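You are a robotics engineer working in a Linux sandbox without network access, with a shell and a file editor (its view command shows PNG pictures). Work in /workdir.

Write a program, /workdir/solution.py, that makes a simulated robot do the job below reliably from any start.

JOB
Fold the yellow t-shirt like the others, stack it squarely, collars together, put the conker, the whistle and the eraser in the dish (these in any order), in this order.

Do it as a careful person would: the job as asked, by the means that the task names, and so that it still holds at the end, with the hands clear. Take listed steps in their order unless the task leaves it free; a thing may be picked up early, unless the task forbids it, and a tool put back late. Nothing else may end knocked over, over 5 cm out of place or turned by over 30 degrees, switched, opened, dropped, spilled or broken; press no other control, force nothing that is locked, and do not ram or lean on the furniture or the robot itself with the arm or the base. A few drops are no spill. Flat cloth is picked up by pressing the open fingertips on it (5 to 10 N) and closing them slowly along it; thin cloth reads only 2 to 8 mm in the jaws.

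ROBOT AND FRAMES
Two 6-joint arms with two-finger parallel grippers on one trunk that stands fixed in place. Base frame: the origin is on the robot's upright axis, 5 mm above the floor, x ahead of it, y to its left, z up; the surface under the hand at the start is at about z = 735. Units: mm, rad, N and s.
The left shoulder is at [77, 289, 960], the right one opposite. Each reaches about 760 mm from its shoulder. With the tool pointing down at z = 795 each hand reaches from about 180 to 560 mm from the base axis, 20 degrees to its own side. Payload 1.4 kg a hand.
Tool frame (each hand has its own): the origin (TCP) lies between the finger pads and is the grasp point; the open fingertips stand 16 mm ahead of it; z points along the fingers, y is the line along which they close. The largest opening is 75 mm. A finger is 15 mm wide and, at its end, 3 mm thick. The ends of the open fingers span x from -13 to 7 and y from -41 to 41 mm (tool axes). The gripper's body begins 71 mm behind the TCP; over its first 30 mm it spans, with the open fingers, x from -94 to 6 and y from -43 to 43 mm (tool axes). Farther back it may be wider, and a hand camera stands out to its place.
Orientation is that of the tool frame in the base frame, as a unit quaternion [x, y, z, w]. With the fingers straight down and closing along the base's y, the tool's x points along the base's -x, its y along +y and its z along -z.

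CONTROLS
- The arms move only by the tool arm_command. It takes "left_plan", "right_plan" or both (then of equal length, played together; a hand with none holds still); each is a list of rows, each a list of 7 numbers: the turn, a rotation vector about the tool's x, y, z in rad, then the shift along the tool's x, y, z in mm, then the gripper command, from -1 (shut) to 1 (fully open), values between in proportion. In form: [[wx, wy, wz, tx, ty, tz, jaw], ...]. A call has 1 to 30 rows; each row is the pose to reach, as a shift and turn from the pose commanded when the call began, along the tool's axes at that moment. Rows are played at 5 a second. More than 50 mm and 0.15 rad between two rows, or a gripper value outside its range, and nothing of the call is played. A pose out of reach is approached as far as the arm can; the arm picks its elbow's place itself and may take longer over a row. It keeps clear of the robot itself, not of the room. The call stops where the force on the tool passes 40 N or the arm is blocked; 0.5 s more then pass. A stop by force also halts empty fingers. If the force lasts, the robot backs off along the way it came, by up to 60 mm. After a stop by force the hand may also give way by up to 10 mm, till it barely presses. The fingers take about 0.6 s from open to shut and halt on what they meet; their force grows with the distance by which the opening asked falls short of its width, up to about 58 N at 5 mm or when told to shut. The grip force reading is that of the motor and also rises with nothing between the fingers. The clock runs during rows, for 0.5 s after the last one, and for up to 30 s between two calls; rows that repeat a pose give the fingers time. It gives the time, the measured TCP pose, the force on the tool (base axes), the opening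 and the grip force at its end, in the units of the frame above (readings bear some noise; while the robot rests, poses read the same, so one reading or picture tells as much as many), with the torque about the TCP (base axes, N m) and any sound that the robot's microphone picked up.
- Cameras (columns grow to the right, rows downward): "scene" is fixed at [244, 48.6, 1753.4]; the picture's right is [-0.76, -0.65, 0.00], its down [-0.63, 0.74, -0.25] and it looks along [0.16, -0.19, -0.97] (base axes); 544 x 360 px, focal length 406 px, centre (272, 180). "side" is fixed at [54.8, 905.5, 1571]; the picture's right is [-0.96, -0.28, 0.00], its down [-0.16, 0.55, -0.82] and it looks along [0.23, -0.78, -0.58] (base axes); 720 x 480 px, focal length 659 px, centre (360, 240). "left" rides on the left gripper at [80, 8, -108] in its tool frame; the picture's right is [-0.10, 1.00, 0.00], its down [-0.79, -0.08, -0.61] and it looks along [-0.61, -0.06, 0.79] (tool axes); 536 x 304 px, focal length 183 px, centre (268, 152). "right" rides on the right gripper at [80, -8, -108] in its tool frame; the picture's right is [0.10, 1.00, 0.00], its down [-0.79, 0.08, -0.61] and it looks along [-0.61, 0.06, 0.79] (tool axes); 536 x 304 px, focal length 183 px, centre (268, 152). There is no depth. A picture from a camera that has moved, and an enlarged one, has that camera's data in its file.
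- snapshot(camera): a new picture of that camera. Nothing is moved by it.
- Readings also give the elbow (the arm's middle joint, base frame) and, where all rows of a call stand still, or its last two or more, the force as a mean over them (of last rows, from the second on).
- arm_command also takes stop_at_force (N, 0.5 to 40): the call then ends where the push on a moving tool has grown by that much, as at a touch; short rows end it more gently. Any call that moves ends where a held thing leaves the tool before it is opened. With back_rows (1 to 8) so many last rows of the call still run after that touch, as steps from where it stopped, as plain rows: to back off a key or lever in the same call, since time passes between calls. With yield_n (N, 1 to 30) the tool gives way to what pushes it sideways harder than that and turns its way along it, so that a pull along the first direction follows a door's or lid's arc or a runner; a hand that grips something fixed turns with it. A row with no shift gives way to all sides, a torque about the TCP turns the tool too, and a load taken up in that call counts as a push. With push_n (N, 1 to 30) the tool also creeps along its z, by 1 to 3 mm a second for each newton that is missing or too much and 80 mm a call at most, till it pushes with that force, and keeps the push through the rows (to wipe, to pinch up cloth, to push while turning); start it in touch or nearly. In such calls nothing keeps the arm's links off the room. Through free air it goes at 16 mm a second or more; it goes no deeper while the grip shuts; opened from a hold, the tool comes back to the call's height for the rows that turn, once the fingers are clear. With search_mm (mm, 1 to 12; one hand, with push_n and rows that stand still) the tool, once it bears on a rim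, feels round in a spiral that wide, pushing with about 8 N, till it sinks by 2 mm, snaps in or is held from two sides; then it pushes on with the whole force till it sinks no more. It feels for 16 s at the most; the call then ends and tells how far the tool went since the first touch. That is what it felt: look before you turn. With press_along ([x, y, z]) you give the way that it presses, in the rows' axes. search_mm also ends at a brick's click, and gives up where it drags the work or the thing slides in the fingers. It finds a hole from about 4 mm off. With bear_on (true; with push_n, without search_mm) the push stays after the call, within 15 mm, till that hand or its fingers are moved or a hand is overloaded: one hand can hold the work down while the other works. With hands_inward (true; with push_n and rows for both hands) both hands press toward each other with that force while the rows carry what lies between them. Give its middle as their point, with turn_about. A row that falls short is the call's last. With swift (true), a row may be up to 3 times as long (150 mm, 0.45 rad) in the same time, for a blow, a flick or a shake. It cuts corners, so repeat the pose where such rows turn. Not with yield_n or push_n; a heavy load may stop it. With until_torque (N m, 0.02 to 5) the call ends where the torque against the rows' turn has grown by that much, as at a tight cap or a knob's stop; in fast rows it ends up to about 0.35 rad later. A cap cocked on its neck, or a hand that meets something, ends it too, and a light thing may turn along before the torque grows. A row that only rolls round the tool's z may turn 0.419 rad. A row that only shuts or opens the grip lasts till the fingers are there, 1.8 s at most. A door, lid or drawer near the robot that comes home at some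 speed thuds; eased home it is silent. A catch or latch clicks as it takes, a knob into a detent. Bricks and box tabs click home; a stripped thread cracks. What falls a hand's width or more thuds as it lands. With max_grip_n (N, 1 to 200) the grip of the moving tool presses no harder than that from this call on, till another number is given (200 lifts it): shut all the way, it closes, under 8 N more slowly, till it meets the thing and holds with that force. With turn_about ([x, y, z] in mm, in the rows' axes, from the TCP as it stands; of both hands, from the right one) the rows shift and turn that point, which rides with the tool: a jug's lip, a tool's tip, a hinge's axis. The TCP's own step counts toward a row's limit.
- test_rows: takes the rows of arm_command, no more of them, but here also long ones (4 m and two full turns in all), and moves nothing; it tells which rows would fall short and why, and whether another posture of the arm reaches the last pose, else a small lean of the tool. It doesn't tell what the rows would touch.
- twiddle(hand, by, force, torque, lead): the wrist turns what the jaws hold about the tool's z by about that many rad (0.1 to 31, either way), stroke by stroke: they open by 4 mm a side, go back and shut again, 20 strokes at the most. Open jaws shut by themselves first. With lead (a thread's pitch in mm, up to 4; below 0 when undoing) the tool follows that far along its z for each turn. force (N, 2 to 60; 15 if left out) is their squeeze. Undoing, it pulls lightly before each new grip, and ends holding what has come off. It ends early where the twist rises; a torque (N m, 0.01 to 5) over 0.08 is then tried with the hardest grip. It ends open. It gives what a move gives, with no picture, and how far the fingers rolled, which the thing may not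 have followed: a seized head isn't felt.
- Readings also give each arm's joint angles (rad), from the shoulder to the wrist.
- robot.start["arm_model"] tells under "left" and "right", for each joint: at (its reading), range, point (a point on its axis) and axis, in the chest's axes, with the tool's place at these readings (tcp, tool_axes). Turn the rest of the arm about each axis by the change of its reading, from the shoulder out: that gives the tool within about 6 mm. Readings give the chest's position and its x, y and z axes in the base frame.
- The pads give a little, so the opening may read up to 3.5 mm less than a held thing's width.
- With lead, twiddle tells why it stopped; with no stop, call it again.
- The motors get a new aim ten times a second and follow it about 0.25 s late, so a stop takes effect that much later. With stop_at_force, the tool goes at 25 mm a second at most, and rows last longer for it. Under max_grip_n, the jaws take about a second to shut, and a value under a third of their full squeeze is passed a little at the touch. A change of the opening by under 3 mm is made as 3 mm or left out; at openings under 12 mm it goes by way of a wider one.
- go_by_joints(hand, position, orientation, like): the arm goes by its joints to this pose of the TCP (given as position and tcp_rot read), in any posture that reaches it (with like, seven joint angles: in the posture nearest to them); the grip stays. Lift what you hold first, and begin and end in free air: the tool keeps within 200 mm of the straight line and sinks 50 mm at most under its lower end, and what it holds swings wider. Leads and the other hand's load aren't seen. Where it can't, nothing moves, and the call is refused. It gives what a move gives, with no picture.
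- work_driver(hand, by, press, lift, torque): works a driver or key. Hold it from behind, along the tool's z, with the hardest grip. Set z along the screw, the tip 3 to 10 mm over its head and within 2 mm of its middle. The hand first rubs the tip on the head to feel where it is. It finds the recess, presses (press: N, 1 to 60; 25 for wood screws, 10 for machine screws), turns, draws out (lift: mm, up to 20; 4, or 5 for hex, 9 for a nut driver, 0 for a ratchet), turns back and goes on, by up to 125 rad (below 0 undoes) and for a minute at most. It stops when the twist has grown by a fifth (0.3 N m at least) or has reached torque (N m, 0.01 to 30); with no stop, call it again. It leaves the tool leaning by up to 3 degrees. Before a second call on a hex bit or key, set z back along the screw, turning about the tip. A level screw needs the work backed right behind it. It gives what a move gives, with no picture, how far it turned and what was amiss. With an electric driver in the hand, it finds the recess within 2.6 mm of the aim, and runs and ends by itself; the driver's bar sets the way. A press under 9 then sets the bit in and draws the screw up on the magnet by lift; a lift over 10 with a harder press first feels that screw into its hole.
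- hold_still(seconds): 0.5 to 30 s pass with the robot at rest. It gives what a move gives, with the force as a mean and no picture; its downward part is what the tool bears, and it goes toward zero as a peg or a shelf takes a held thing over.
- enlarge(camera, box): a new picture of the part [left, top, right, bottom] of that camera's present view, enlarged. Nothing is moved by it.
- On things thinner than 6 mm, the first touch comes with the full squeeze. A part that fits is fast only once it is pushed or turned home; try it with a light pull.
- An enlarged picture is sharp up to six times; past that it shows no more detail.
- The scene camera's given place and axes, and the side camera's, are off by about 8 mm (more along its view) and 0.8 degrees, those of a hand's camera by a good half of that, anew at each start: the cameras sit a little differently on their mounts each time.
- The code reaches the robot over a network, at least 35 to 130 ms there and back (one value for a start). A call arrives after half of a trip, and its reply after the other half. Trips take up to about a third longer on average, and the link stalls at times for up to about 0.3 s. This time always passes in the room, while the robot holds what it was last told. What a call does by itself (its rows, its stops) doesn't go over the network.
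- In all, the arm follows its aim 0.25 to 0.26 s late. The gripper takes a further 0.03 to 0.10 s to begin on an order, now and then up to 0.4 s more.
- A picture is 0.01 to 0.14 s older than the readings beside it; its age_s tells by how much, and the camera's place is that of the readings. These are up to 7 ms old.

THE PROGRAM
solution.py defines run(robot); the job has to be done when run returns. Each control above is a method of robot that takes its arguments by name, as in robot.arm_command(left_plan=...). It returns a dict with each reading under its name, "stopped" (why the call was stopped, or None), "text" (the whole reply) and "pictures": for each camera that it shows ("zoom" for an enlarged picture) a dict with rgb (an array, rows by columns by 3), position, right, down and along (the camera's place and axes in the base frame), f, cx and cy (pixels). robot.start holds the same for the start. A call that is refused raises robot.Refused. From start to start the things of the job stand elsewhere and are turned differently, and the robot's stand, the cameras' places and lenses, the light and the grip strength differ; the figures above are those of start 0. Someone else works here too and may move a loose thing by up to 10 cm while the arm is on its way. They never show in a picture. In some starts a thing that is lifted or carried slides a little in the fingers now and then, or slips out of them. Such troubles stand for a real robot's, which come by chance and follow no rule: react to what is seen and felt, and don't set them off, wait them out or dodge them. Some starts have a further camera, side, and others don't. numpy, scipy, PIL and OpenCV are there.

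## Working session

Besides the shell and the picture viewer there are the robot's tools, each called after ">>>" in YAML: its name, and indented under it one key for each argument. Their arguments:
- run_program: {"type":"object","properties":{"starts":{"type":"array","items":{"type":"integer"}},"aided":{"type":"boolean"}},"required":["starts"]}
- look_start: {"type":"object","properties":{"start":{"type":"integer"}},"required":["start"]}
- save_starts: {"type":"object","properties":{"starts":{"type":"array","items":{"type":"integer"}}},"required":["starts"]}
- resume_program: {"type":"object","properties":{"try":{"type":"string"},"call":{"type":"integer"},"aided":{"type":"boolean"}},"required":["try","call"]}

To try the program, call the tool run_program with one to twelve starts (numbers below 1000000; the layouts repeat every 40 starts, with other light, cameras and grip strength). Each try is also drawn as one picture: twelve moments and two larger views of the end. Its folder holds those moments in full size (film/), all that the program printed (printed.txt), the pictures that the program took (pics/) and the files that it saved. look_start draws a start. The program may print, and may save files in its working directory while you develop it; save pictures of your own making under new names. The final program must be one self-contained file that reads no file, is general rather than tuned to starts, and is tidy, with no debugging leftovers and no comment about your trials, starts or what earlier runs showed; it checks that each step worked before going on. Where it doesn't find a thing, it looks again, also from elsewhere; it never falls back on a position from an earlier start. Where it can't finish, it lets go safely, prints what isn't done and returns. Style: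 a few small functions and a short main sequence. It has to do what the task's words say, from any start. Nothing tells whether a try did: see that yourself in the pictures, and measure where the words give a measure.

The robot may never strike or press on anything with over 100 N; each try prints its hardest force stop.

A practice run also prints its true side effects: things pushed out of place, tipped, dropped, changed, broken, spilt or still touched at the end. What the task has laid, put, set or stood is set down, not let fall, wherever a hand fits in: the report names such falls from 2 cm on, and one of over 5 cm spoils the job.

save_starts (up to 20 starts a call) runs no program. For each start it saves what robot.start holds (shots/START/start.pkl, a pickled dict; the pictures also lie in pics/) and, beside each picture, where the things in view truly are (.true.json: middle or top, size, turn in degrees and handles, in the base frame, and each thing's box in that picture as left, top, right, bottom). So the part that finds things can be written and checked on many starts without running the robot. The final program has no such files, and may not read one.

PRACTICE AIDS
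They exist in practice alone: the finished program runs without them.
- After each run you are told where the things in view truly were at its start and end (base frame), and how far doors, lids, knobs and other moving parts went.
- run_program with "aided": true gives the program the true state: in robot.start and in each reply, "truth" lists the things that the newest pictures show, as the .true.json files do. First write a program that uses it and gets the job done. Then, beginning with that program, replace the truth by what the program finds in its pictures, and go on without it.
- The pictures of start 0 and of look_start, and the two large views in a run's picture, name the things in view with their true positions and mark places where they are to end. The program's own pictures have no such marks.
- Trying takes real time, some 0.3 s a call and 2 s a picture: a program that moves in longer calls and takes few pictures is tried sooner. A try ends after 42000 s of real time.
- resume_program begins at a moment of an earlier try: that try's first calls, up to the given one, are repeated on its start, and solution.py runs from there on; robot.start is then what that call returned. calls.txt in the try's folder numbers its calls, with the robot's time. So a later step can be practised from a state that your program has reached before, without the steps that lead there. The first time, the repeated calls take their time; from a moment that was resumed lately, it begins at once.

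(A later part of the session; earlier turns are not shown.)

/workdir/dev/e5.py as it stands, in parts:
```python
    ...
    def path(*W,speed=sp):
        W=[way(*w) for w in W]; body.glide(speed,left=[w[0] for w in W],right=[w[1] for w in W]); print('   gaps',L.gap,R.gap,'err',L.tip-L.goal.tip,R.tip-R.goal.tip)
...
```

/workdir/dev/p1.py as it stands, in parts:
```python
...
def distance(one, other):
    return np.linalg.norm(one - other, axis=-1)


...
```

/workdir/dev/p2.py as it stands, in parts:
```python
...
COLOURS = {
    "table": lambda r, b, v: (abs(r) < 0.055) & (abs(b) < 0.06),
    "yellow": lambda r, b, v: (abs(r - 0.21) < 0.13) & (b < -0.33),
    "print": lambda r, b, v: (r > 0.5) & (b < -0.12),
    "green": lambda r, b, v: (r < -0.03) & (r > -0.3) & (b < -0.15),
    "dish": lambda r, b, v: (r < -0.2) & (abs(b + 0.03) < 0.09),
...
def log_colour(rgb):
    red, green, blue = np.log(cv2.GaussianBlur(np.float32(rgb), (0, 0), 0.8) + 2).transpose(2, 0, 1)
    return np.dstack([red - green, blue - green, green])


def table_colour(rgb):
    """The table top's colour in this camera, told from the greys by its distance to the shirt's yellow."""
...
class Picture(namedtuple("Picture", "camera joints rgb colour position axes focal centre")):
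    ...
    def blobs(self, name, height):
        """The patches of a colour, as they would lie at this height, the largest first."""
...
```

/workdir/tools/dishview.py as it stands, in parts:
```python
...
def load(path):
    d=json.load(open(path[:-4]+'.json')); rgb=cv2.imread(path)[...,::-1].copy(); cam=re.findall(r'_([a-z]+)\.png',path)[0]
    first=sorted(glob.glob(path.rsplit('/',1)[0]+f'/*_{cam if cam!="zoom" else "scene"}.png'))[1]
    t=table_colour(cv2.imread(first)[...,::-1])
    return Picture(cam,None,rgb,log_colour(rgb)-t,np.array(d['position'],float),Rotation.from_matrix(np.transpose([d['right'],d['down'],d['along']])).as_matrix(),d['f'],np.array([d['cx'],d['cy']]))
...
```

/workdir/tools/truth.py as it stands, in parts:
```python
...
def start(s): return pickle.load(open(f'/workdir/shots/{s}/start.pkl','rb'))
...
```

```bash
cd /workdir; cat dev/p6.py; cat tools/dishview.py; cat /tmp/t.py; ls shots | tr '\n' ' '
```

```text
# ---------------------------------------------------------------- holding cloth

# A place in the shirt's pattern; the tool's heading against the shirt's, its tilt, its cant and its opening;
# how far the hand moves toward the hem as it closes; and the least that the jaws read with all layers in them.
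Grip = namedtuple("Grip", "along left heading tilt cant jaw sweep least")
PINCH_FORCE = 7.5


def cloth_pose(scene, arm, cloth, grip):
    """The pose nearest to a grip that is in reach and clear of all else."""
    obstacles, options = scene.obstacles(), []
    tip, cant = cloth.at(grip.along, grip.left, 2), turn(level(cloth.heading + 90) * np.radians(grip.cant))
    for askew, tilt in product(range(-50, 51, 5), range(0, 45, 2)):
        pose = Pose(tip, cant @ tool_axes(cloth.heading + grip.heading + askew, tilt), grip.jaw)
        if arm.reaches(tip, pose.axes, 0.08):
            awkward = abs(askew) / 3 + abs(tilt - grip.tilt) / 2 + max(tilt - 38, 0)
            options.append((2 * min(clearance(pose, obstacles), 8) - awkward, pose))
    return best(options, f"the {arm.hand} hand cannot reach the shirt")


def hover(scene, cloth, lines, grips):
    """Bring the hands over their grips, and follow the cloth if they see it elsewhere: (cloth, poses)."""
    body = scene.body
    for _ in range(3):
        poses = {hand: cloth_pose(scene, arm, cloth, grips[hand]) for hand, arm in body.arms.items()}
        get_ready(body)
        body.swing(**{hand: arm.above(poses[hand], 130) for hand, arm in body.arms.items()})
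        seen = relocate([scene.eyes.look(hand) for hand in HANDS], lines, cloth) or cloth
        if all(distance(seen.at(*grip[:2]), cloth.at(*grip[:2])) < 25 for grip in grips.values()):
            return cloth, poses
        cloth = seen
    raise Trouble("the shirt does not stay in one place")


def close_on(body, cloth, grips, poses, force):
    """Press the open fingertips on the cloth, close them slowly along it, and ease off."""
    paths = {}
    for hand, pose in poses.items():
        sweep = -grips[hand].sweep * level(cloth.heading)
        paths[hand] = [body.arms[hand].above(pose, 3),
                       *(Pose(pose.tip + part * sweep, pose.axes, (1 - part) * pose.jaw, force)
                         for part in (*np.linspace(0, 1, 7), 1))]
    try:
        body.glide(80, **paths)
    except Slipped:
        body.glide(80, **{hand: path[-1:] * 4 for hand, path in paths.items()})
    body.glide(**{hand: body.arms[hand].above(body.arms[hand].goal, 3) for hand in poses})


def pinch(scene, cloth, lines, grips):
    """Take hold of the cloth with both hands; a hand that got too little of it tries again."""
    body = scene.body
    cloth, poses = hover(scene, cloth, lines, grips)
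    for count in range(3):
        body.glide(200, **{hand: body.arms[hand].above(pose, 12 if count else 40) for hand, pose in poses.items()})
        close_on(body, cloth, grips, poses, PINCH_FORCE + count)
        poses = {hand: pose for hand, pose in poses.items()
                 if body.arms[hand].gap < (grips[hand].least if count < 2 else EMPTY)}
        if not poses:
            return cloth
        body.glide(**{hand: [pose._replace(jaw=jaw, press=PINCH_FORCE / 2) for jaw in np.linspace(0, pose.jaw, 4)]
                      for hand, pose in poses.items()})
        poses = {hand: pose._replace(jaw=min(pose.jaw + 10, OPEN)) for hand, pose in poses.items()}
    raise Trouble("the fingers got no hold of the shirt")


def carry_cloth(body, speed, *pairs):
    body.follow(speed, *pairs)
    if min(body.left.gap, body.right.gap) < EMPTY:
        raise Slipped("the shirt slipped out of the fingers")


def release(body):
    """Open both hands a little and draw them back along the fingers, then up."""
    paths = {}
    for hand, arm in body.arms.items():
        pose = arm.goal._replace(jaw=25)
        back = arm.leaned(pose.tip - 35 * pose.axes[:, 2], pose.axes)
        paths[hand] = [pose, pose, back, arm.leaned(back.tip + 90 * UP - 20 * level(arm.bearing(back.tip)), back.axes)]
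    body.glide(100, **paths)
    get_ready(body, ["right"])
    park(body)


# ---------------------------------------------------------------- the fold across

CROSS_FOLD = 230  # from the hem
HANG = 208  # how far the doubled shirt hangs below the hands
SIDE_GRIPS = {hand: Grip(CROSS_FOLD, 142 * side, 85, 15, 0, 50, 0, EMPTY) for hand, side in SIDE.items()}
EDGE_GRIPS = {"left": Grip(CROSS_FOLD + 14, 92, 0, 32, 0, 55, 0, 3), "right": Grip(422, 77, 90, 30, 6, 70, 29, 3)}
DOUBLED = mirrored([(CROSS_FOLD, 167), *SHIRT[1:5], (398, 166), (438, 166), *SHIRT[7:12]])
DOUBLED_LINES = {("yellow", "table"): dotted(DOUBLED, 6), ("print", "yellow"): dotted(APPLE, 10)}


def covered(doubled, points):
    along, left, _ = doubled.local(points).T
    return (along > CROSS_FOLD - 50) & (along < 495) & (abs(left) < 290)


def plan_doubled(scene, floor, places):
    """Where to lay the shirt doubled, with its collar to the right: on free table, in easy reach of both hands."""
    left, right, options = scene.body.left, scene.body.right, []
    footprint = np.array(list(product(range(CROSS_FOLD, 490, 15), range(-100, 261, 20), [0])))
    shoulder = EDGE_GRIPS["right"]
    for x, y, heading in product(range(440, 621, 10), range(-60, 241, 10), range(-100, -49, 10)):
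        doubled = Frame(Frame(np.array([x, y, scene.height]), heading).at(-shoulder.along, -shoulder.left), heading)
        first, last = (doubled.at(along, SIDE_GRIPS["right"].left) for along in (CROSS_FOLD + HANG, CROSS_FOLD))
        strains = [2 * (right.stretch(doubled.at(*shoulder[:2])) - 595), right.stretch(last) - 620, 2 * (285 - last[0]),
                   2 * (285 - first[0]), left.stretch(doubled.at(*EDGE_GRIPS["left"][:2])) - 490]
        in_the_way = sum(covered(doubled, thing.core) for thing in scene.things)
        no_room = max(15 * in_the_way - np.sum(~covered(doubled, places + [0, 15, 0])), 0)
        cost = np.sum(np.maximum(strains, 0) ** 2) / 40 + 4 * np.sum(floor.room_at(doubled.world(footprint)) == 0)
        options.append((y / 100 - abs(heading + 80) / 10 - cost - 25 * in_the_way - 6 * no_room, doubled))
    return best(options, "there is no room for folding")


def make_room(scene, shirt):
    """Choose the place for the doubled shirt, and set aside the small things that lie there."""
    floor = Floor(scene, shirt)
    grid = np.array(list(product(range(270, 500, 20), range(-400, 200, 20), [scene.height])))
    places = grid[(floor.room_at(grid) > 28) & (shirt.local(grid)[:, 1] < -290)]
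    doubled = plan_doubled(scene, floor, places)
    places = places[~covered(doubled, places + [0, 15, 0])]
    merits = (np.minimum(floor.room_at(places), 45) / 3 + np.minimum(distance(places, scene.pile.origin), 220) / 8
              - distance(places, scene.dish.origin) / 100)
    for count in range(6):
        in_the_way = [thing for thing in scene.loose() if covered(doubled, thing.core)]
        if not in_the_way or not len(places):
            break
        with attempt(scene):
            taken = take(scene, in_the_way[count % len(in_the_way)], dict.fromkeys(HANDS, 0))
            set_on_table(scene, *taken, zip(places, merits))
        scene.survey()
    return doubled


def bring_near(scene, shirt):
    """Slide the shirt with the left fingertips till the right hand reaches its side."""
    body, left = scene.body, scene.body.left
    for _ in range(3):
        too_far = body.right.stretch(shirt.at(*SIDE_GRIPS["right"][:2])) - 632
        if too_far < 0:
            break
        start, shift = shirt.at(170, -110, 2), (1.25 * too_far + 30) * level(-125)
        first, last = (left.leaned(tip, tool_axes(left.bearing(start)), OPEN) for tip in (start, start + shift))
        get_ready(body, ["left"])
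        body.glide(200, left=left.above(first, 40))
        body.glide(80, left=[left.above(first, 3), first._replace(press=5), last._replace(press=5), last,
                             left.above(last, 60)])
        park(body)
        expected = Frame(shirt.origin + 0.8 * shift, shirt.heading)
        shirt = relocate([scene.eyes.look("scene")], SHIRT_LINES, expected) or expected
    return shirt


def fold_across(scene, shirt, doubled):
    """Lift the shirt by its middle, so that it hangs double, and lay it down with the hem half underneath."""
    body = scene.body
    shirt = pinch(scene, shirt, SHIRT_LINES, SIDE_GRIPS)
    askew = {hand: heading_of(-arm.goal.axes[:, 0]) - shirt.heading for hand, arm in body.arms.items()}

    def pair(frame, along, height, lean):
        headings = {"left": max(frame.heading + askew["left"], -40), "right": max(frame.heading + askew["right"], 70)}
        return {hand: arm.leaned(frame.at(along, SIDE_GRIPS[hand].left, height), tool_axes(headings[hand]), by=lean)
                for hand, arm in body.arms.items()}

    collar = CROSS_FOLD + HANG + 16
    start, end = Frame(shirt.at(CROSS_FOLD, 0), shirt.heading), Frame(doubled.at(collar, 0), doubled.heading)
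    last = pair(doubled, CROSS_FOLD + 14, 10, 38)
    last["right"] = body.right.above(last["right"], lowest(last["right"].axes))
    carry_cloth(body, 160, pair(start, 0, 110, 50), *(pair(frame, 0, HANG + 45, 65) for frame in start.toward(end, 5)))
    carry_cloth(body, 110, pair(end, 0, HANG, 65), pair(end, 80 - HANG, 80, 55), last)
    release(body)
    seen = (relocate([scene.eyes.close_up(doubled.at(335, 0), 290)], DOUBLED_LINES, doubled)
            or relocate(list(look_round(scene.eyes, ["left"])), DOUBLED_LINES, doubled))
    if not seen:
        raise Trouble("the fold across did not come out flat")
    return seen


# ---------------------------------------------------------------- the sides, folded under on the pile

FOLDED_HEIGHT = 44.0
# The left hand's way over the pile: toward the collar, to the left, and above the pile's top.
WAY = np.array([(-81.0, 150, 340), (-81, -90, 170), (-85, 15, 88), (-89, 75, 28)])
FULL_STRETCH = 775.0


def edge_pair(body, frame, span, height, roll):
    """The hands on the left edge's fold line; the left one rolls about that line, so its pleat isn't twisted."""
    left, tip, tilt = body.left, frame.at(0, 0, height), EDGE_GRIPS["left"].tilt
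    rolled = [turn(level(frame.heading) * np.radians(-angle)) @ tool_axes(frame.heading, tilt)
              for angle in np.arange(roll, 92, 2)]
    stretched = turn(UP * np.radians(left.bearing(tip) - frame.heading + 90 - tilt)) @ rolled[-1]
    axes = next((axes for axes in rolled if left.reaches(tip, axes, 0.08)), stretched if roll > 50 else rolled[0])
    aloft = np.clip((height - 120) / 110, 0, 1)
    shoulder = frame.at(span, -23, height - 10 * aloft)
    return {"left": left.leaned(tip, axes),
            "right": body.right.leaned(shoulder, tool_axes(frame.heading + 80, 14 + 12 * aloft))}


def way_over(body, pile, span):
    """The left hand's way over the pile, with its outermost points drawn in till both hands reach them."""
    way = WAY + PILE.height * UP
    while body.right.stretch(pile.world(way[0] + [span, 0, 0])) > FULL_STRETCH - 5 and way[0, 1] > way[3, 1]:
        way[0, 1] -= 2
    while body.left.stretch(pile.world(way[1])) > FULL_STRETCH and way[1, 1] < way[2, 1]:
        way[1] += [0, 2, 0.7]
    return way


def fold_onto_pile(scene, doubled):
    """Hang the doubled shirt from its left edge, trail its right side onto the pile, and come back over it."""
    body, left, right, pile = scene.body, scene.body.left, scene.body.right, scene.pile
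    pinch(scene, doubled, DOUBLED_LINES, EDGE_GRIPS)
    span = distance(left.goal.tip, right.goal.tip) + 10
    way = way_over(body, pile, span)
    start = Frame(np.r_[left.goal.tip[:2], scene.height], doubled.heading)
    over = [Frame(pile.at(along, across), pile.heading) for along, across, _ in way]
    flight = [edge_pair(body, frame, span, way[0, 2] + 10, 15 * k) for k, frame in enumerate(start.toward(over[0], 5))]
    laying = [edge_pair(body, frame, span, height, 60) for frame, height in zip(over, way[:, 2])]
    carry_cloth(body, 150, *(edge_pair(body, start, span, height, 0) for height in (110, 230)), *flight)
    carry_cloth(body, 60, *laying[:1] * 3)
    carry_cloth(body, 100, laying[1])
    carry_cloth(body, 100, *laying[2:])
    parted = right.goal._replace(jaw=14)
    body.glide(60, right=[parted, parted, right.leaned(parted.tip + 34 * level(pile.heading), parted.axes)])
    release(body)
    scene.pile_height += FOLDED_HEIGHT


def pat_flat(scene):
    """Press the folded shirt's bulging side down with the right fingertips."""
    body, arm, pile, path = scene.body, scene.body.right, scene.pile, []
    for along in (-75, -25, 30):
        pose = arm.leaned(pile.at(along, -28, PILE.height + FOLDED_HEIGHT / 2), tool_axes(pile.heading, 30), 60)
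        path += [arm.above(pose, 45), pose, pose._replace(press=3), pose, arm.above(pose, 45)]
    get_ready(body, ["right"])
    body.swing(right=arm.above(path[0], 60))
    body.glide(100, right=[*path, arm.above(path[-1], 60)])
    park(body)


def lies_square(scene):
    """Whether the folded shirt's edges are seen within 25 mm of the pile's."""
    picture = scene.eyes.close_up(scene.pile.at(0, 0, scene.pile_height), 230)
    blobs = [blob for blob in picture.blobs("yellow", scene.height + PILE.height + FOLDED_HEIGHT / 2)
             if distance(blob.core, scene.pile.origin) < 150]
    if not blobs:
        return False
    points = scene.pile.local(blobs[0].points)[:, :2]
    edges = np.array([points.max(axis=0), -points.min(axis=0)])
    return np.abs(edges - [PILE.length / 2 + 4, PILE.width / 2 + 4]).max() < 25


def run(robot):
    scene = Scene(robot)
    steps = ["folding and stacking the t-shirt", "putting the conker, the whistle and the eraser in the dish"]
    try:
        shirt = calibrate(scene.body, scene.eyes)
        scene.height = shirt.origin[2]
        scene.survey(THING_COUNT)
        place = make_room(scene, shirt)
        doubled = fold_across(scene, bring_near(scene, shirt), place)
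        scene.survey()
        fold_onto_pile(scene, doubled)
        pat_flat(scene)
        if not lies_square(scene):
            print("Not done: the t-shirt is on the pile, but its edges are not seen to lie square with it.")
        del steps[0]
        fill_dish(scene, free=Frame(doubled.at(420, -40), doubled.heading))
    except (Trouble, robot.Refused) as trouble:
        print(f"Not done: {', and '.join(steps)}; {trouble}.")
        with suppress(Trouble, robot.Refused):
            let_go(scene)
            for hand in HANDS[::-1]:
                park(scene.body, [hand])
import sys,json,glob,re
sys.path[:0]=['/workdir/tools']
src=''.join(open(f'/workdir/dev/p{k}.py').read() for k in range(1,7)); exec(src)
def load(path):
    d=json.load(open(path[:-4]+'.json')); rgb=cv2.imread(path)[...,::-1].copy(); cam=re.findall(r'_([a-z]+)\.png',path)[0]
    first=sorted(glob.glob(path.rsplit('/',1)[0]+f'/*_{cam if cam!="zoom" else "scene"}.png'))[1]
    t=table_colour(cv2.imread(first)[...,::-1])
    return Picture(cam,None,rgb,log_colour(rgb)-t,np.array(d['position'],float),Rotation.from_matrix(np.transpose([d['right'],d['down'],d['along']])).as_matrix(),d['f'],np.array([d['cx'],d['cy']]))
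if __name__=='__main__':
    ims=[]
    for p in sys.argv[1:]:
        P=load(p); im=P.rgb[...,::-1].copy()
        for u,v in P.border('dish','table'): im[int(v),int(u)]=(0,0,255)
        ims.append(im)
    while len(ims)%3: ims.append(ims[0]*0)
    cv2.imwrite('/workdir/view/a.png',np.vstack([np.hstack(ims[k:k+3]) for k in range(0,len(ims),3)]))
import sys; sys.argv=['x']; sys.path.insert(0,'/workdir/tools')
import dishview as m, numpy as np, cv2, pickle
np.set_printoptions(precision=2,suppress=True,linewidth=200)
P=m.load('/workdir/runs/025_start174/pics/045_scene.png')
print(m.table_colour(P.rgb))
for k,K in(('pile',m.PILE),('dish',m.DISH)):
    print(k,[(round(b.length),round(b.width),b.core.round()) for b in list(P.blobs(K.colour,733+.85*K.height))[:3]])
u,v=np.int32(P.project(np.array([268,-314,750.])))
print(P.rgb[v,u-30:u+30:4].T); print(P.colour[v,u-30:u+30:4].T)
sl=np.s_[v-40:v+130,u-50:u+130]; C=P.colour[sl]
ims=[np.clip(P.rgb[sl][...,::-1]*1.8,0,255),*[np.repeat(np.clip(128+C[...,k]*300,0,255)[...,None],3,2) for k in(0,1)],np.dstack([P.mask(n)[sl]*255 for n in('dish','green','warm')])+P.mask('table')[sl][...,None]*60]
cv2.imwrite('/workdir/view/a.png',cv2.resize(np.uint8(np.hstack(ims)),None,fx=2.5,fy=2.5,interpolation=0))
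0 1 10 11 12 120 121 122 123 124 125 126 127 128 129 13 130 131 132 133 134 135 136 137 138 139 14 15 16 160 161 162 163 164 165 166 167 168 169 17 170 171 172 173 174 175 176 177 178 179 18 19 2 200 201 202 203 204 205 207 208 209 210 211 212 213 214 215 216 217 218 219 249 254 289 294 3 329 369 4 409 41 42 449 46 489 49 5 52 54 59 6 7 8 82 89 9 99 
```

```bash
cd /workdir; cat tools/truth.py; ls shots/174 shots/174/pics; cat shots/174/pics/000_scene.true.json | head -c 2500; ls runs | tr '\n' ' ' | tail -c 2500; cat dev/e9.py; cat tools/dry.sh
```

```text
import json,glob,sys,numpy as np,pickle
def truth(s):
    T={}
    for f in sorted(glob.glob(f'/workdir/shots/{s}/pics/*.true.json')):
        for t in json.load(open(f))['things']: T.setdefault(t['name'],t)
    return T
def start(s): return pickle.load(open(f'/workdir/shots/{s}/start.pkl','rb'))
if __name__=='__main__':
  for s in map(int,sys.argv[1:]):
    T=truth(s); d=start(s)
    print('==',s,d['left_position'],d['right_position'],d['chest position'],{c:(list(map(float,p['position'])),p['f'],p['rgb'].shape) for c,p in d['pictures'].items() if c in('scene','side')})
    for n,t in T.items():
        print('  ',{k:v for k,v in t.items() if k not in('box','corners','tilt')})
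shots/174:
pics
start.pkl

shots/174/pics:
000_left.json
000_left.png
000_left.true.json
000_right.json
000_right.png
000_right.true.json
000_scene.json
000_scene.png
000_scene.true.json
000_side.json
000_side.png
000_side.true.json
{"time_s": 0.0, "things": [{"name": "yellow t-shirt", "centre": [479.0, 170.0, 733.0], "corners": [[223.0, 44.0, 733.0], [551.0, -97.0, 734.0], [633.0, 401.0, 734.0], [278.0, 372.0, 733.0]], "top_z": 740.0, "own_corners": [[278.0, 372.0, 733.0], [223.0, 44.0, 733.0], [551.0, -97.0, 734.0], [633.0, 401.0, 734.0]], "lies_open": 1.0, "neck": [679.0, 137.0, 733.0], "box": [280, 114, 457, 276]}, {"name": "conker", "centre": [304.0, -75.0, 743.0], "size": [33.0, 33.0, 24.0], "yaw": -6.0, "tilt": 0, "foot_top_z": [731.0, 755.0], "box": [256, 163, 267, 174]}, {"name": "finds dish", "top": [268.0, -314.0, 735.0], "size": [119.0, 99.0], "yaw": -96.0}, {"name": "whistle", "centre": [381.0, -30.0, 740.0], "size": [45.0, 21.0, 18.0], "yaw": -143.0, "tilt": 0, "foot_top_z": [731.0, 749.0], "box": [276, 182, 291, 195]}, {"name": "eraser", "centre": [390.0, -100.0, 739.0], "size": [45.0, 22.0, 16.0], "yaw": -112.0, "tilt": 0, "foot_top_z": [731.0, 747.0], "box": [256, 195, 271, 203]}, {"name": "dish", "centre": [268.0, -314.0, 745.0], "size": [125.0, 105.0, 28.0], "yaw": -96.0, "tilt": 0, "foot_top_z": [731.0, 759.0], "box": [155, 163, 204, 205]}, {"name": "folded green t-shirt", "centre": [471.0, -276.0, 783.0], "size": [189.0, 229.0, 21.0], "yaw": -90.0, "tilt": 0, "foot_top_z": [773.0, 793.0], "box": [171, 200, 253, 292]}, {"name": "folded white t-shirt", "centre": [478.0, -278.0, 762.0], "size": [189.0, 229.0, 21.0], "yaw": -89.0, "tilt": 0, "foot_top_z": [749.0, 774.0]}, {"name": "folded blue t-shirt", "centre": [483.0, -274.0, 741.0], "size": [189.0, 229.0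, 21.0], "yaw": -91.0, "tilt": 0, "foot_top_z": [729.0, 753.0], "box": [209, 204, 254, 292]}]} 004_start4 004_start9 006_start129 006_start169 006_start209 006_start249 006_start289 006_start329 006_start369 006_start409 006_start449 006_start49 006_start89 006_start9 007_start0 007_start10 007_start11 007_start13 007_start18 007_start3 007_start7 007_start9 008_start129 008_start169 008_start209 008_start249 008_start289 008_start329 008_start369 008_start409 008_start449 008_start49 008_start89 008_start9 009_start0 009_start1 009_start10 009_start11 009_start12 009_start14 009_start18 009_start2 009_start4 009_start7 010_start0 010_start1 010_start12 010_start14 010_start19 010_start3 010_start4 010_start5 010_start6 010_start7 010_start8 010_start9 011_start0 011_start1 011_start12 011_start14 011_start19 011_start2 011_start3 011_start4 011_start5 011_start6 011_start7 011_start8 012_start0 012_start1 012_start12 012_start14 012_start2 012_start3 012_start4 012_start5 012_start6 012_start7 012_start8 012_start9 013_start0 013_start1 013_start12 013_start14 013_start2 013_start3 013_start4 013_start5 013_start6 013_start7 013_start8 013_start9 014_start0 014_start1 014_start10 014_start12 014_start2 014_start3 014_start4 014_start5 014_start6 014_start7 014_start8 014_start9 015_start0 015_start1 015_start12 015_start14 015_start15 015_start19 015_start3 015_start4 015_start5 015_start6 015_start7 015_start8 016_start0 016_start1 016_start10 016_start12 016_start14 016_start19 016_start2 016_start3 016_start4 016_start6 016_start7 016_start9 017_start0 017_start1 017_start12 017_start14 017_start3 017_start4 017_start46 017_start49 017_start52 017_start54 017_start6 017_start7 018_start1 018_start12 018_start14 018_start3 018_start4 018_start41 018_start44 018_start47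 018_start5 018_start54 018_start6 018_start7 019_start0 019_start12 019_start14 019_start3 019_start4 019_start41 019_start44 019_start46 019_start5 019_start54 019_start6 019_start7 020_start45 020_start48 020_start51 020_start53 020_start55 020_start56 020_start57 020_start58 020_start59 020_start82 020_start90 020_start92 023_start121 023_start124 023_start126 023_start127 023_start129 023_start130 023_start132 023_start134 023_start135 023_start137 023_start58 023_start59 024_start124 024_start127 024_start137 024_start160 024_start162 024_start163 024_start165 024_start166 024_start168 024_start171 024_start173 024_start176 025_start126 025_start139 025_start161 025_start164 025_start166 025_start170 025_start174 025_start175 025_start179 025_start206 025_start46 025_start86 
def experiment(robot): main(robot)
#!/bin/bash
cd /workdir; (python3 tools/fake.py 0 1 2 3 4 5 6 7 8 9 > /tmp/f1.txt 2>&1 & python3 tools/fake.py 10 11 12 13 14 15 16 17 18 19 > /tmp/f2.txt 2>&1; wait); cat /tmp/f1.txt /tmp/f2.txt | python3 -c "
import sys,re,collections
R=collections.defaultdict(dict)
for l in sys.stdin:
    l=l.strip()
    if l.startswith('START'): s=int(l.split()[1]); continue
    m=re.match(r'!!(ARMS|BEAM|TABLE) ([a-z_ <>]*) (-?\d+) ([a-zA-Z12]+(?: [a-zA-Z][a-zA-Z12]*)?)',l)
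    if m: k=m[1]+' '+m[2]+': '+m[4]; R[k][s]=min(R[k].get(s,99),int(m[3]))
    elif re.search(r'!!|Trouble:|Error|Trying|${1:-XXX}',l): R[l[:90]][s]=R[l[:90]].get(s,0)+1
for k,v in R.items(): print(k,v)
"
```

```bash
cd /workdir; cat > tools/colstat.py <<'EOF'
import sys,glob,os; sys.argv=['x']; sys.path.insert(0,'/workdir/tools')
import dishview as m, numpy as np, cv2, json
from truth import truth,start
np.set_printoptions(precision=2,suppress=True,linewidth=220)
rows=[]
for s in sorted(map(int,os.listdir('shots'))):
    d=start(s)['pictures']['scene']; T={t['name']:t for t in json.load(open(f'shots/{s}/pics/000_scene.true.json'))['things']}
    t=m.table_colour(d['rgb']); C=m.log_colour(d['rgb'])-t
    out=[]
    for n in('dish','conker','whistle','eraser'):
        if n not in T or 'box' not in T[n]: out.append(np.full(3,np.nan)); continue
        l,tp,r,b=T[n]['box']; c=C[max(tp,0):b,max(l,0):r].reshape(-1,3)
        if n=='dish':
            c=c[(c[:,0]<-0.1)&(c[:,1]>-0.14)&(c[:,1]<0.1)]
            out.append(np.r_[np.percentile(c[:,0],[25,75]),np.median(c[:,1])] if len(c)>300 else np.full(3,np.nan))
        else:
            c=c[np.argsort(-c[:,0])[:max(len(c)//3,1)]]; out.append(np.median(c,axis=0))
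    Y=C[m.COLOURS['yellow'](*C.transpose(2,0,1))]; G=C[m.COLOURS['green'](*C.transpose(2,0,1))]
    rows.append((t[2],s,t,out,np.median(Y,axis=0),np.median(G,axis=0)))
rows.sort(key=lambda r:r[0])
for r in rows[:14]+rows[14:-6:8]+rows[-6:]: print(r[1],r[2],*r[3],r[4][:2],r[5][:2])
EOF
python3 tools/colstat.py
```

```text
59 [-0.12  0.11  4.53] [-0.26 -0.17 -0.03] [ 0.28 -0.16 -0.16] [ 0.73 -0.08 -0.2 ] [ 0.38 -0.03  0.47] [ 0.24 -0.56] [-0.17 -0.29]
175 [-0.1   0.04  4.57] [nan nan nan] [ 0.29 -0.14 -0.35] [ 0.69 -0.06 -0.23] [ 0.38 -0.02  0.3 ] [ 0.23 -0.53] [-0.17 -0.28]
172 [-0.11  0.02  4.57] [-0.34 -0.25 -0.03] [ 0.32 -0.14 -0.39] [ 0.78 -0.06 -0.5 ] [ 0.37 -0.02  0.38] [ 0.23 -0.53] [-0.09 -0.25]
174 [-0.09 -0.    4.57] [-0.19 -0.14 -0.03] [ 0.26 -0.15 -0.57] [ 0.66 -0.05 -0.47] [ 0.43 -0.02  0.15] [ 0.24 -0.53] [-0.17 -0.28]
213 [-0.08  0.    4.58] [-0.38 -0.29 -0.03] [ 0.33 -0.14 -0.45] [ 0.69 -0.05 -0.26] [ 0.35 -0.01  0.37] [ 0.22 -0.52] [-0.17 -0.28]
136 [-0.16  0.06  4.59] [-0.25 -0.17 -0.04] [ 0.27 -0.16 -0.55] [ 0.77 -0.09 -0.34] [ 0.44 -0.02 -0.01] [ 0.24 -0.54] [-0.17 -0.28]
217 [-0.06  0.04  4.59] [-0.35 -0.26 -0.03] [ 0.36 -0.15 -0.73] [ 0.81 -0.09 -0.46] [ 0.36 -0.02  0.25] [ 0.21 -0.53] [-0.17 -0.28]
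218 [-0.1   0.06  4.59] [-0.34 -0.25 -0.03] [ 0.33 -0.12 -0.4 ] [ 0.84 -0.09 -0.32] [ 0.43 -0.02  0.19] [ 0.23 -0.54] [-0.16 -0.28]
135 [-0.1   0.09  4.59] [-0.36 -0.24 -0.03] [ 0.33 -0.13 -0.41] [ 0.78 -0.07 -0.32] [ 0.41 -0.03  0.23] [ 0.24 -0.54] [-0.16 -0.28]
214 [-0.06  0.02  4.6 ] [-0.36 -0.25 -0.03] [ 0.4  -0.15 -0.63] [ 0.75 -0.08 -0.32] [ 0.36 -0.02  0.35] [ 0.21 -0.53] [-0.16 -0.27]
212 [-0.11  0.08  4.6 ] [nan nan nan] [ 0.35 -0.15 -0.53] [ 0.78 -0.08 -0.42] [ 0.36 -0.03  0.39] [ 0.22 -0.54] [-0.17 -0.28]
3 [-0.06 -0.02  4.61] [-0.26 -0.15 -0.03] [ 0.36 -0.14 -0.37] [ 0.82 -0.07 -0.29] [ 0.37 -0.02  0.4 ] [ 0.24 -0.53] [-0.16 -0.28]
164 [-0.07  0.02  4.65] [-0.36 -0.23 -0.03] [ 0.38 -0.14 -0.58] [ 0.81 -0.09 -0.5 ] [ 0.36 -0.02  0.22] [ 0.21 -0.53] [-0.16 -0.28]
132 [-0.08  0.02  4.65] [-0.35 -0.23 -0.03] [ 0.32 -0.16 -0.38] [ 0.76 -0.06 -0.47] [ 0.39 -0.01  0.21] [ 0.21 -0.51] [-0.16 -0.27]
216 [-0.12  0.07  4.65] [-0.33 -0.22 -0.03] [ 0.31 -0.14 -0.41] [ 0.75 -0.08 -0.17] [ 0.37 -0.02  0.42] [ 0.23 -0.54] [-0.17 -0.27]
42 [-0.12  0.07  4.74] [-0.32 -0.17 -0.03] [ 0.33 -0.12 -0.54] [ 0.84 -0.09 -0.44] [ 0.38 -0.03  0.29] [ 0.22 -0.53] [-0.16 -0.28]
369 [-0.13  0.05  4.76] [-0.36 -0.26 -0.03] [ 0.33 -0.12 -0.45] [ 0.78 -0.07 -0.37] [ 0.37 -0.03  0.29] [ 0.22 -0.53] [-0.16 -0.27]
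46 [-0.12  0.04  4.77] [-0.35 -0.22 -0.03] [ 0.27 -0.15 -0.31] [ 0.67 -0.06 -0.34] [ 0.37 -0.02  0.21] [ 0.21 -0.52] [-0.16 -0.27]
133 [-0.13  0.08  4.8 ] [-0.36 -0.27 -0.02] [ 0.27 -0.12 -0.3 ] [ 0.68 -0.06 -0.27] [ 0.34 -0.03  0.31] [ 0.21 -0.51] [-0.16 -0.27]
203 [-0.12  0.08  4.82] [-0.3  -0.2  -0.02] [ 0.31 -0.13 -0.57] [ 0.7  -0.06 -0.34] [ 0.36 -0.02  0.24] [ 0.22 -0.54] [-0.17 -0.27]
11 [-0.12  0.07  4.84] [-0.35 -0.22 -0.02] [ 0.35 -0.15 -0.62] [ 0.73 -0.07 -0.47] [ 0.34 -0.03  0.21] [ 0.2  -0.51] [-0.17 -0.27]
2 [-0.12  0.05  4.87] [-0.37 -0.28 -0.03] [ 0.37 -0.15 -0.61] [ 0.73 -0.09 -0.38] [ 0.35 -0.02  0.26] [ 0.21 -0.52] [-0.16 -0.28]
289 [-0.11  0.07  4.89] [-0.32 -0.19 -0.03] [ 0.25 -0.08 -0.54] [ 0.79 -0.08 -0.42] [ 0.36 -0.02  0.22] [ 0.21 -0.52] [-0.17 -0.27]
210 [-0.16  0.08  4.94] [-0.31 -0.16 -0.03] [ 0.3  -0.13 -0.48] [ 0.77 -0.07 -0.47] [ 0.33 -0.02  0.28] [ 0.2  -0.49] [-0.16 -0.27]
163 [-0.08  0.04  4.98] [nan nan nan] [ 0.27 -0.12 -0.58] [ 0.71 -0.08 -0.5 ] [ 0.34 -0.02  0.19] [ 0.2  -0.49] [-0.15 -0.25]
125 [-0.15  0.07  4.98] [-0.34 -0.25 -0.02] [ 0.24 -0.15 -0.3 ] [ 0.69 -0.07 -0.43] [ 0.34 -0.03  0.19] [ 0.21 -0.51] [-0.16 -0.27]
489 [-0.16  0.06  5.01] [-0.36 -0.26 -0.03] [ 0.33 -0.13 -0.63] [ 0.74 -0.07 -0.42] [ 0.34 -0.02  0.2 ] [ 0.2  -0.49] [-0.15 -0.26]
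122 [-0.13  0.05  5.02] [-0.38 -0.29 -0.03] [ 0.28 -0.15 -0.55] [ 0.69 -0.06 -0.48] [ 0.36 -0.02  0.17] [ 0.21 -0.51] [-0.16 -0.27]
54 [-0.12  0.05  5.02] [-0.34 -0.22 -0.03] [ 0.31 -0.15 -0.43] [ 0.71 -0.07 -0.26] [ 0.29 -0.03  0.34] [ 0.21 -0.51] [-0.11 -0.22]
201 [-0.1   0.05  5.03] [nan nan nan] [ 0.32 -0.12 -0.51] [ 0.71 -0.07 -0.42] [ 0.3  -0.02  0.24] [ 0.19 -0.46] [-0.14 -0.25]
```

```bash
cd /workdir; ls runs/025_start174/pics | grep png | tr '\n' ' '; ls runs/025_start175/pics | grep png | tr '\n' ' '; ls runs/025_start175; head -40 runs/025_start175/out.txt; cat dev/x0.py | head -120
```

```text
000_left.png 000_right.png 000_scene.png 000_side.png 004_scene.png 008_left.png 010_left.png 012_left.png 015_left.png 017_left.png 020_left.png 027_right.png 029_right.png 032_right.png 034_right.png 036_right.png 039_right.png 043_scene.png 044_side.png 045_scene.png 049_right.png 051_right.png 053_right.png 060_left.png 062_left.png 065_left.png 000_left.png 000_right.png 000_scene.png 000_side.png 004_scene.png 007_left.png 010_left.png 012_left.png 015_left.png 017_left.png 020_left.png 027_right.png 029_right.png 032_right.png 034_right.png 036_right.png 039_right.png 043_scene.png 044_side.png 045_scene.png 046_scene.png 047_zoom.png 048_scene.png 053_left.png 058_left.png 060_left.png 068_scene.png 069_scene.png 070_zoom.png 075_left.png 080_left.png 082_left.png 091_scene.png 092_scene.png 093_zoom.png 094_scene.png 095_scene.png 096_zoom.png 101_right.png 106_right.png 108_right.png 112_right.png 118_scene.png 119_scene.png 120_zoom.png 124_right.png 129_right.png 131_right.png 135_right.png 141_scene.png 142_scene.png 143_zoom.png 147_right.png 149_right.png 152_right.png 157_scene.png 158_scene.png 159_zoom.png 160_zoom.png calls.txt
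film
film.png
first.pkl
out.txt
pics
printed.txt
solution.py
x_dish_scene.png
x_g1_left.png
x_g2_left.png
x_g3_right.png
x_g4_right.png
x_g5_right.png
CAL [-8.5  5.5 -0.9] 0.6 [-0.4  0.1 -0.1  1.7  1.3  0.2] [-0.3  1.4 -1.5  2.  -0.9  1.8]
PLAN [500. 117.] -90 rS 606 block 2 places 37
THING l [330. 134.] 47 24 [ 5. -0.] h -146 0
GOT 19.1 [-0. -3.  3.]
THING l [403. 107.] 29 29 [ 0. -3.] h -64 0
GOT 31.0 [ 2. -1.  2.]
THING r [330. -36.] 46 24 [0. 4.] h -74 -10
GOT 19.4 [-0. -1.  2.]
SEEN dish r 3.5 [ 2. -1.] 1
THING r [346.  24.] 30 28 [-1.  1.] h 51 0
GOT 31.0 [1. 2. 1.]
SEEN dish r 3.0 [-3.  1.] 0
THING r [416.  41.] 52 23 [-3. -1.] h 20 30
GOT 19.4 [ 2. -1.  1.]
SEEN dish r 3.0 [11. -3.] 3

import sys,pickle,traceback
np.set_printoptions(precision=1,suppress=True,linewidth=200)
class X: pass
def truth_all(robot):
    T={}
    for c in('scene','side'):
        if c in X.cams:
            for t in robot.snapshot(camera=c).get('truth',[]): T[t['name']]=t
    return T
def true_shirt(T):
    t=T['yellow t-shirt']; c=np.array(t['own_corners']); o=(c[0]+c[1])/2; o[2]=T['conker']['foot_top_z'][0]
    return Frame(o,heading_of(np.array(t['neck'])-o))
def zoom(cam,P,rad,tag=None):
    if cam not in X.cams: return
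    c=X.cams[cam]; d=np.asarray(P)-c['position']; z=d@c['along']; u,v=c['cx']+c['f']*(d@c['right'])/z,c['cy']+c['f']*(d@c['down'])/z
    r=rad*c['f']/z; H,W=c['rgb'].shape[:2]; r=min(r,H/2-1,W/3-1); u=np.clip(u,1.5*r,W-1.5*r); v=np.clip(v,r,H-r)
    try: rep=X.robot.enlarge(camera=cam,box=[int(u-1.5*r),int(v-r),int(u+1.5*r),int(v+r)])
    except X.robot.Refused as e: print('zoom refused',e); return
    if tag: cv2.imwrite(f'x_{tag}_{cam}.png',rep['pictures']['zoom']['rgb'][...,::-1])
    return rep
def snap(cam,tag):
    if cam=='side' and cam not in X.cams: return
    rep=X.robot.snapshot(camera=cam); cv2.imwrite(f'x_{tag}_{cam}.png',rep['pictures'][cam]['rgb'][...,::-1]); return rep
def report(tag,rep,F):
    for t in (rep or {}).get('truth',[]):
        if t['name']=='yellow t-shirt':
            print('SHIRT',tag,'corners',F.local(np.array(t['own_corners'])).round().astype(int).tolist(),'neck',F.local(np.array(t['neck'])).round(),'top',round(t['top_z']-F.origin[2]),'open',t.get('lies_open'),'size',t.get('size')); pickle.dump(rep['truth'],open(tag+'.pkl','wb')); return t
def wrap(name,before=None,after=None):
    f=globals()[name]
    def g(*a,**k):
        if before: before(*a,**k)
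        r=f(*a,**k)
        if after: after(r,*a,**k)
        return r
    globals()[name]=g
def top_view(scene,tag='top'):
    pic=X.eyes.close_up(scene.pile.at(0,0,70),230); ch=Chart(Frame(scene.pile.at(0,0,78),scene.pile.heading),160,150,1.0)
    im=np.uint8(pic.sample(pic.rgb,ch.points)).transpose(1,0,2)[::-1,::-1,::-1].copy()
    cv2.rectangle(im,(150-95,160-115),(150+95,160+115),(255,0,255),1); cv2.imwrite(f'x_{tag}.png',im)
    L=scene.pile.local(next(pic.blobs('yellow',scene.height+81)).points); print('FINAL',L.min(0)[:2].round(),L.max(0)[:2].round(),np.ptp(L,axis=0)[:2].round())
def instrument():
    global spot_shirt,register,adjust,relocate,lies_square
    X.n=X.c=0
    def cal0(body,eyes): X.body,X.eyes=body,eyes
    def cal(shirt,body,eyes):
        if X.fake: return
        X.T=truth_all(X.robot); pickle.dump(list(X.T.values()),open('first.pkl','wb'))
        try: X.true=true_shirt(X.T)
        except KeyError: X.true=shirt
        print('CAL',shirt.origin-X.true.origin,round(shirt.heading-X.true.heading,1),np.degrees(body.left.offsets),np.degrees(body.right.offsets))
    wrap('calibrate',cal0,cal)
    wrap('plan_doubled',None,lambda h,scene,fl,pl:print('PLAN',h.at(425,77)[:2].round(),h.heading,'rS',round(X.body.right.stretch(h.at(425,77))),'block',sum(covered(h,t.core) for t in scene.things),'places',np.sum(~covered(h,pl+[0,15,0]))))
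    wrap('way_over',None,lambda w,*a:(w[:2,1]!=WAY[:2,1]).any() and print('WAY',w[:2,1]))
    if X.fake:
        X.T=truth_all(X.robot); spot_shirt=lambda p:true_shirt(X.T); register=lambda *a:(); adjust=lambda e,s,v:s; lies_square=lambda s:True
        real=relocate; relocate=lambda p,l,f:real(p,l,f) if l is DISH_LINES else f
        return
    fits=[]; wrap('fit_outline',None,lambda r,*a:fits.append(r[0]))
    def rel(r,p,l,f):
        name,at=('dish',(0,0)) if l is DISH_LINES else ('shirt',(230,0)) if l is SHIRT_LINES else ('half',(335,85))
        print('SEEN',name,p[0].camera[0],round(max(fits)*12/sum(map(len,l.values())),1),r and f.local(r.at(*at))[:2].round(),r and round(r.heading-f.heading)); fits.clear()
    wrap('relocate',None,rel)
    def closed(r,body,cloth,grips,poses,force):
        for h,p in poses.items(): print('PINCH',h,body.arms[h].gap,round(heading_of(-p.axes[:,0])-cloth.heading),round(tilt_of(p.axes))); X.n+=1; X.pics and snap(h,'p%d'%X.n)
    wrap('close_on',None,closed)
    def carried(r,body,*a):
        X.c+=1; tag=['2hang',None,'6hang','6b','7over',None][X.c-1]
        if not tag: print('HOLD',body.left.gap,body.right.gap)
        elif X.pics: zoom('side' if 'side' in X.cams else 'scene',(body.left.tip+body.right.tip)/2*[1,1,0]+[0,0,900],260,tag)
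    wrap('carry_cloth',None,carried)
    wrap('fold_across',None,lambda h,*a:report('half',zoom('scene',h.at(335,0),290,'3half'),h))
    def stacked(r,scene): zoom('side',scene.pile.at(0,0,60),160,'9end'); report('end',zoom('scene',scene.pile.at(0,0,60),170,'9end'),scene.pile); top_view(scene)
    wrap('pat_flat',None,stacked)
    def appr(r,scene,thing,hands): X.grasp=r; print('THING',r[1].hand[0],thing.core[:2].round(),round(thing.length),round(thing.width),(r[0].core-thing.core)[:2].round(),'h',round(heading_of(-r[2].axes[:,0])),r[3])
    wrap('approach',None,appr)
    real_take=take
    def logged_take(*a):
        X.grasp=None
        try: return real_take(*a)
        finally:
            if X.grasp: _,arm,pose,_=X.grasp; print('GOT',arm.gap,((arm.tip-pose.tip)@pose.axes).round()); X.n+=1; (X.pics or arm.gap<THIN) and snap(arm.hand,'g%d'%X.n)
    globals()['take']=logged_take
    wrap('fill_dish',None,lambda r,scene,**k:zoom('scene',scene.dish.origin,90,'dish'))
main=run
def run(robot):
    X.fake=type(robot).__name__=='Fake'
    if not X.fake: sys.stdout=open('out.txt','w',buffering=1)
    X.robot=robot; X.cams=robot.start['pictures']; X.id=start_id(robot); X.pics=True; keep=dict(globals())
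    try: instrument(); experiment(robot)
    except Exception: traceback.print_exc(file=sys.stdout)
    sys.stdout=sys.__stdout__; globals().update(keep)
```

```bash
cd /workdir; python3 -c "
import cv2,numpy as np
ims=[cv2.imread(f) for f in ['runs/025_start174/pics/045_scene.png','shots/136/pics/000_scene.png','shots/3/pics/000_scene.png','shots/125/pics/000_scene.png']]
ims=[cv2.resize(i,(816,540)) for i in ims]
cv2.imwrite('view/a.png',np.vstack([np.hstack(ims[:2]),np.hstack(ims[2:])]))"
```

```text
(no output)
```

View /workdir/view/a.png

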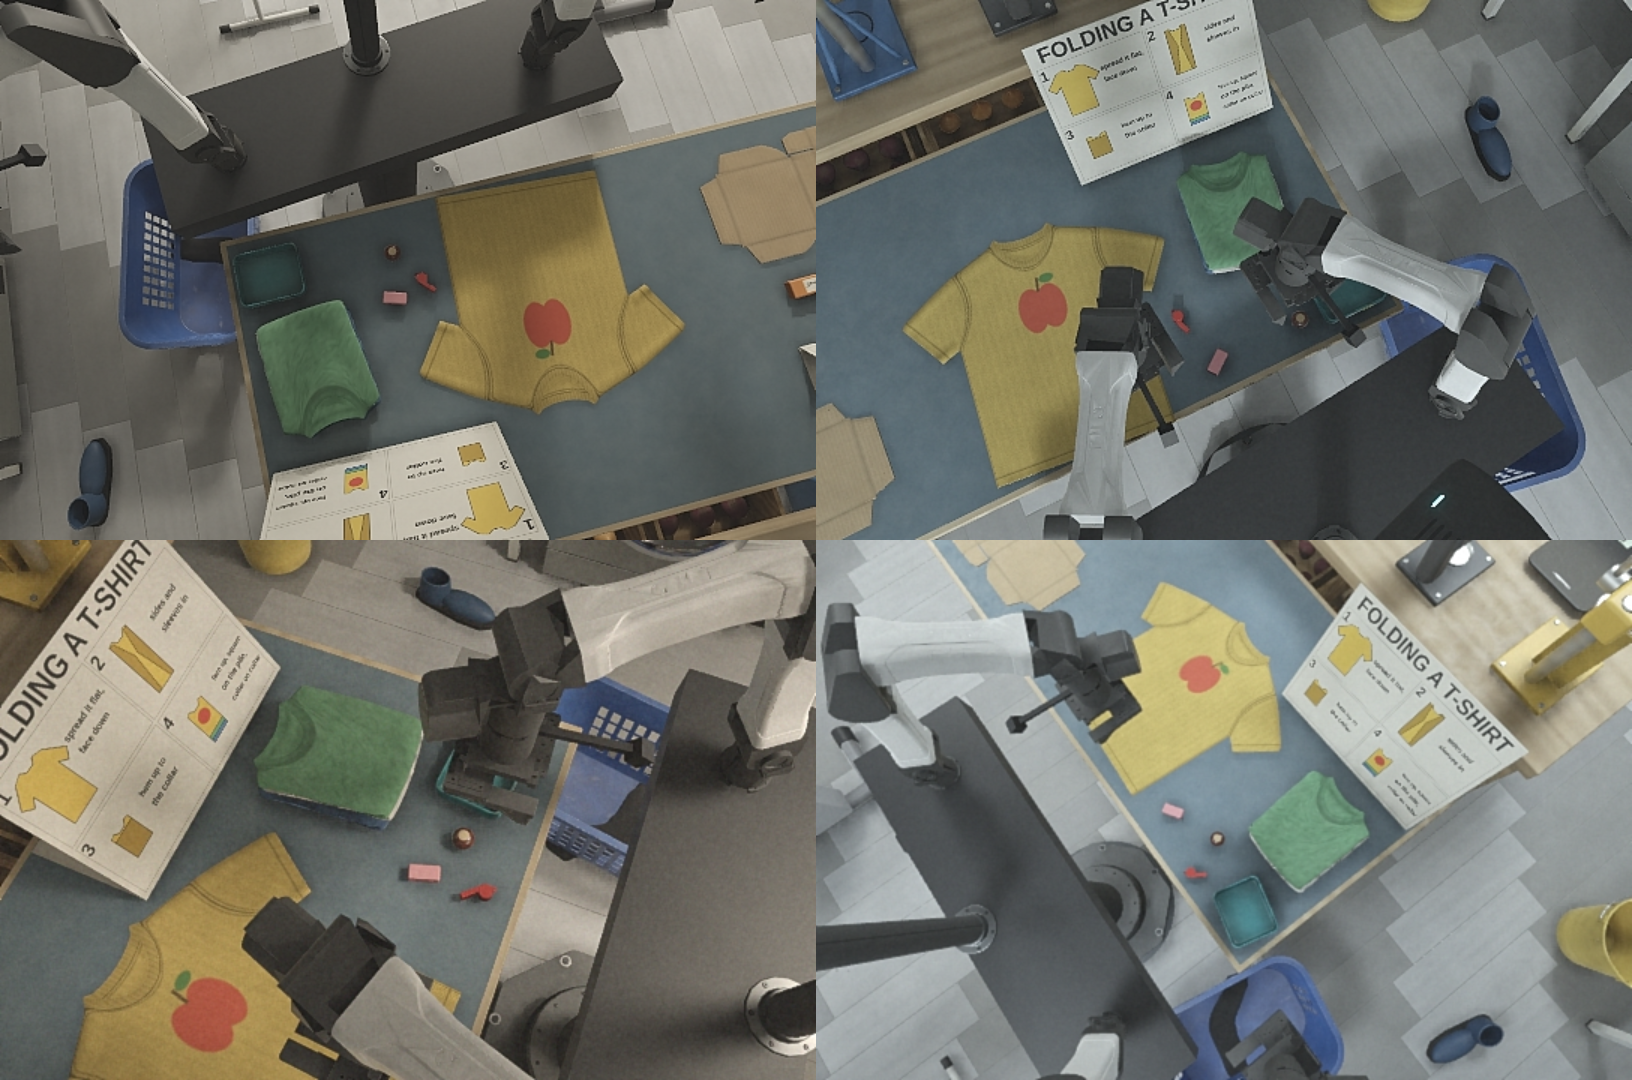

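```bash
cd /workdir; cat > tools/thr.py <<'EOF'
import sys,glob,os,pickle; sys.argv=['x']; sys.path.insert(0,'/workdir/tools')
import dishview as m, numpy as np, cv2, json
np.set_printoptions(precision=2,suppress=True,linewidth=220)
D={}
for r in sorted(glob.glob('runs/*')):
    if os.path.exists(r+'/first.pkl'): D[int(r.split('start')[1])]=r
TH=(-0.07,-0.09,-0.11,-0.13,-0.16,-0.2); res={t:[] for t in TH}
for s,r in D.items():
    T={t['name']:t for t in pickle.load(open(r+'/first.pkl','rb'))}
    fs=sorted(glob.glob(r+'/pics/*_scene.png'))
    if len(fs)<2 or 'dish' not in T: continue
    P=m.load(fs[1]); c=np.array(T['dish']['centre']); h=T['dish']['foot_top_z'][0]
    for t in TH:
        m.COLOURS['dish']=lambda r,b,v:(r<t)&(abs(b+0.03)<0.09)
        B=[b for b in P.blobs('dish',h+.85*28) if m.distance(b.core[:2],c[:2])<60]
        b=B[0] if B else None
        res[t].append((s,b.length,b.width,(b.frame.heading-T['dish']['yaw']+90)%180-90,*(b.frame.origin-c)[:2]) if b else (s,0,0,0,0,0))
ref=np.array(res[-0.13])
for t in TH:
    a=np.array(res[t]); bad=(abs(a[:,1]/125-1)>.1)|(abs(a[:,2]/105-1)>.1)
    print(t,len(a),np.percentile(a[:,1],[0,5,50,95,100]),np.percentile(a[:,2],[0,5,50,95,100]),abs(a[~bad,3]).max().round(1),abs(a-ref)[~bad,4:].max().round(1),a[bad,:3].round().tolist())
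EOF
python3 tools/thr.py
```

```text
-0.07 4 [130.45 130.68 133.84 137.24 137.51] [113.39 113.39 114.03 115.86 116.08] 1.4 0.9 [[134.0, 138.0, 116.0]]
-0.09 4 [128.42 128.87 131.94 136.4  137.1 ] [111.02 111.28 113.15 114.23 114.35] 2.1 0.8 []
-0.11 4 [126.1  126.74 131.41 135.31 135.82] [109.51 109.67 111.58 112.75 112.78] 2.9 0.9 []
-0.13 4 [123.96 124.8  130.86 134.3  134.68] [106.45 106.84 110.08 111.88 112.02] 2.1 0.0 []
-0.16 4 [117.92 119.34 129.06 133.33 133.79] [103.83 104.31 108.24 110.15 110.27] 2.9 1.4 []
-0.2 4 [ 77.43  84.77 127.83 130.88 131.16] [ 57.35  64.33 104.6  105.34 105.34] 2.3 0.8 [[174.0, 77.0, 57.0]]
```

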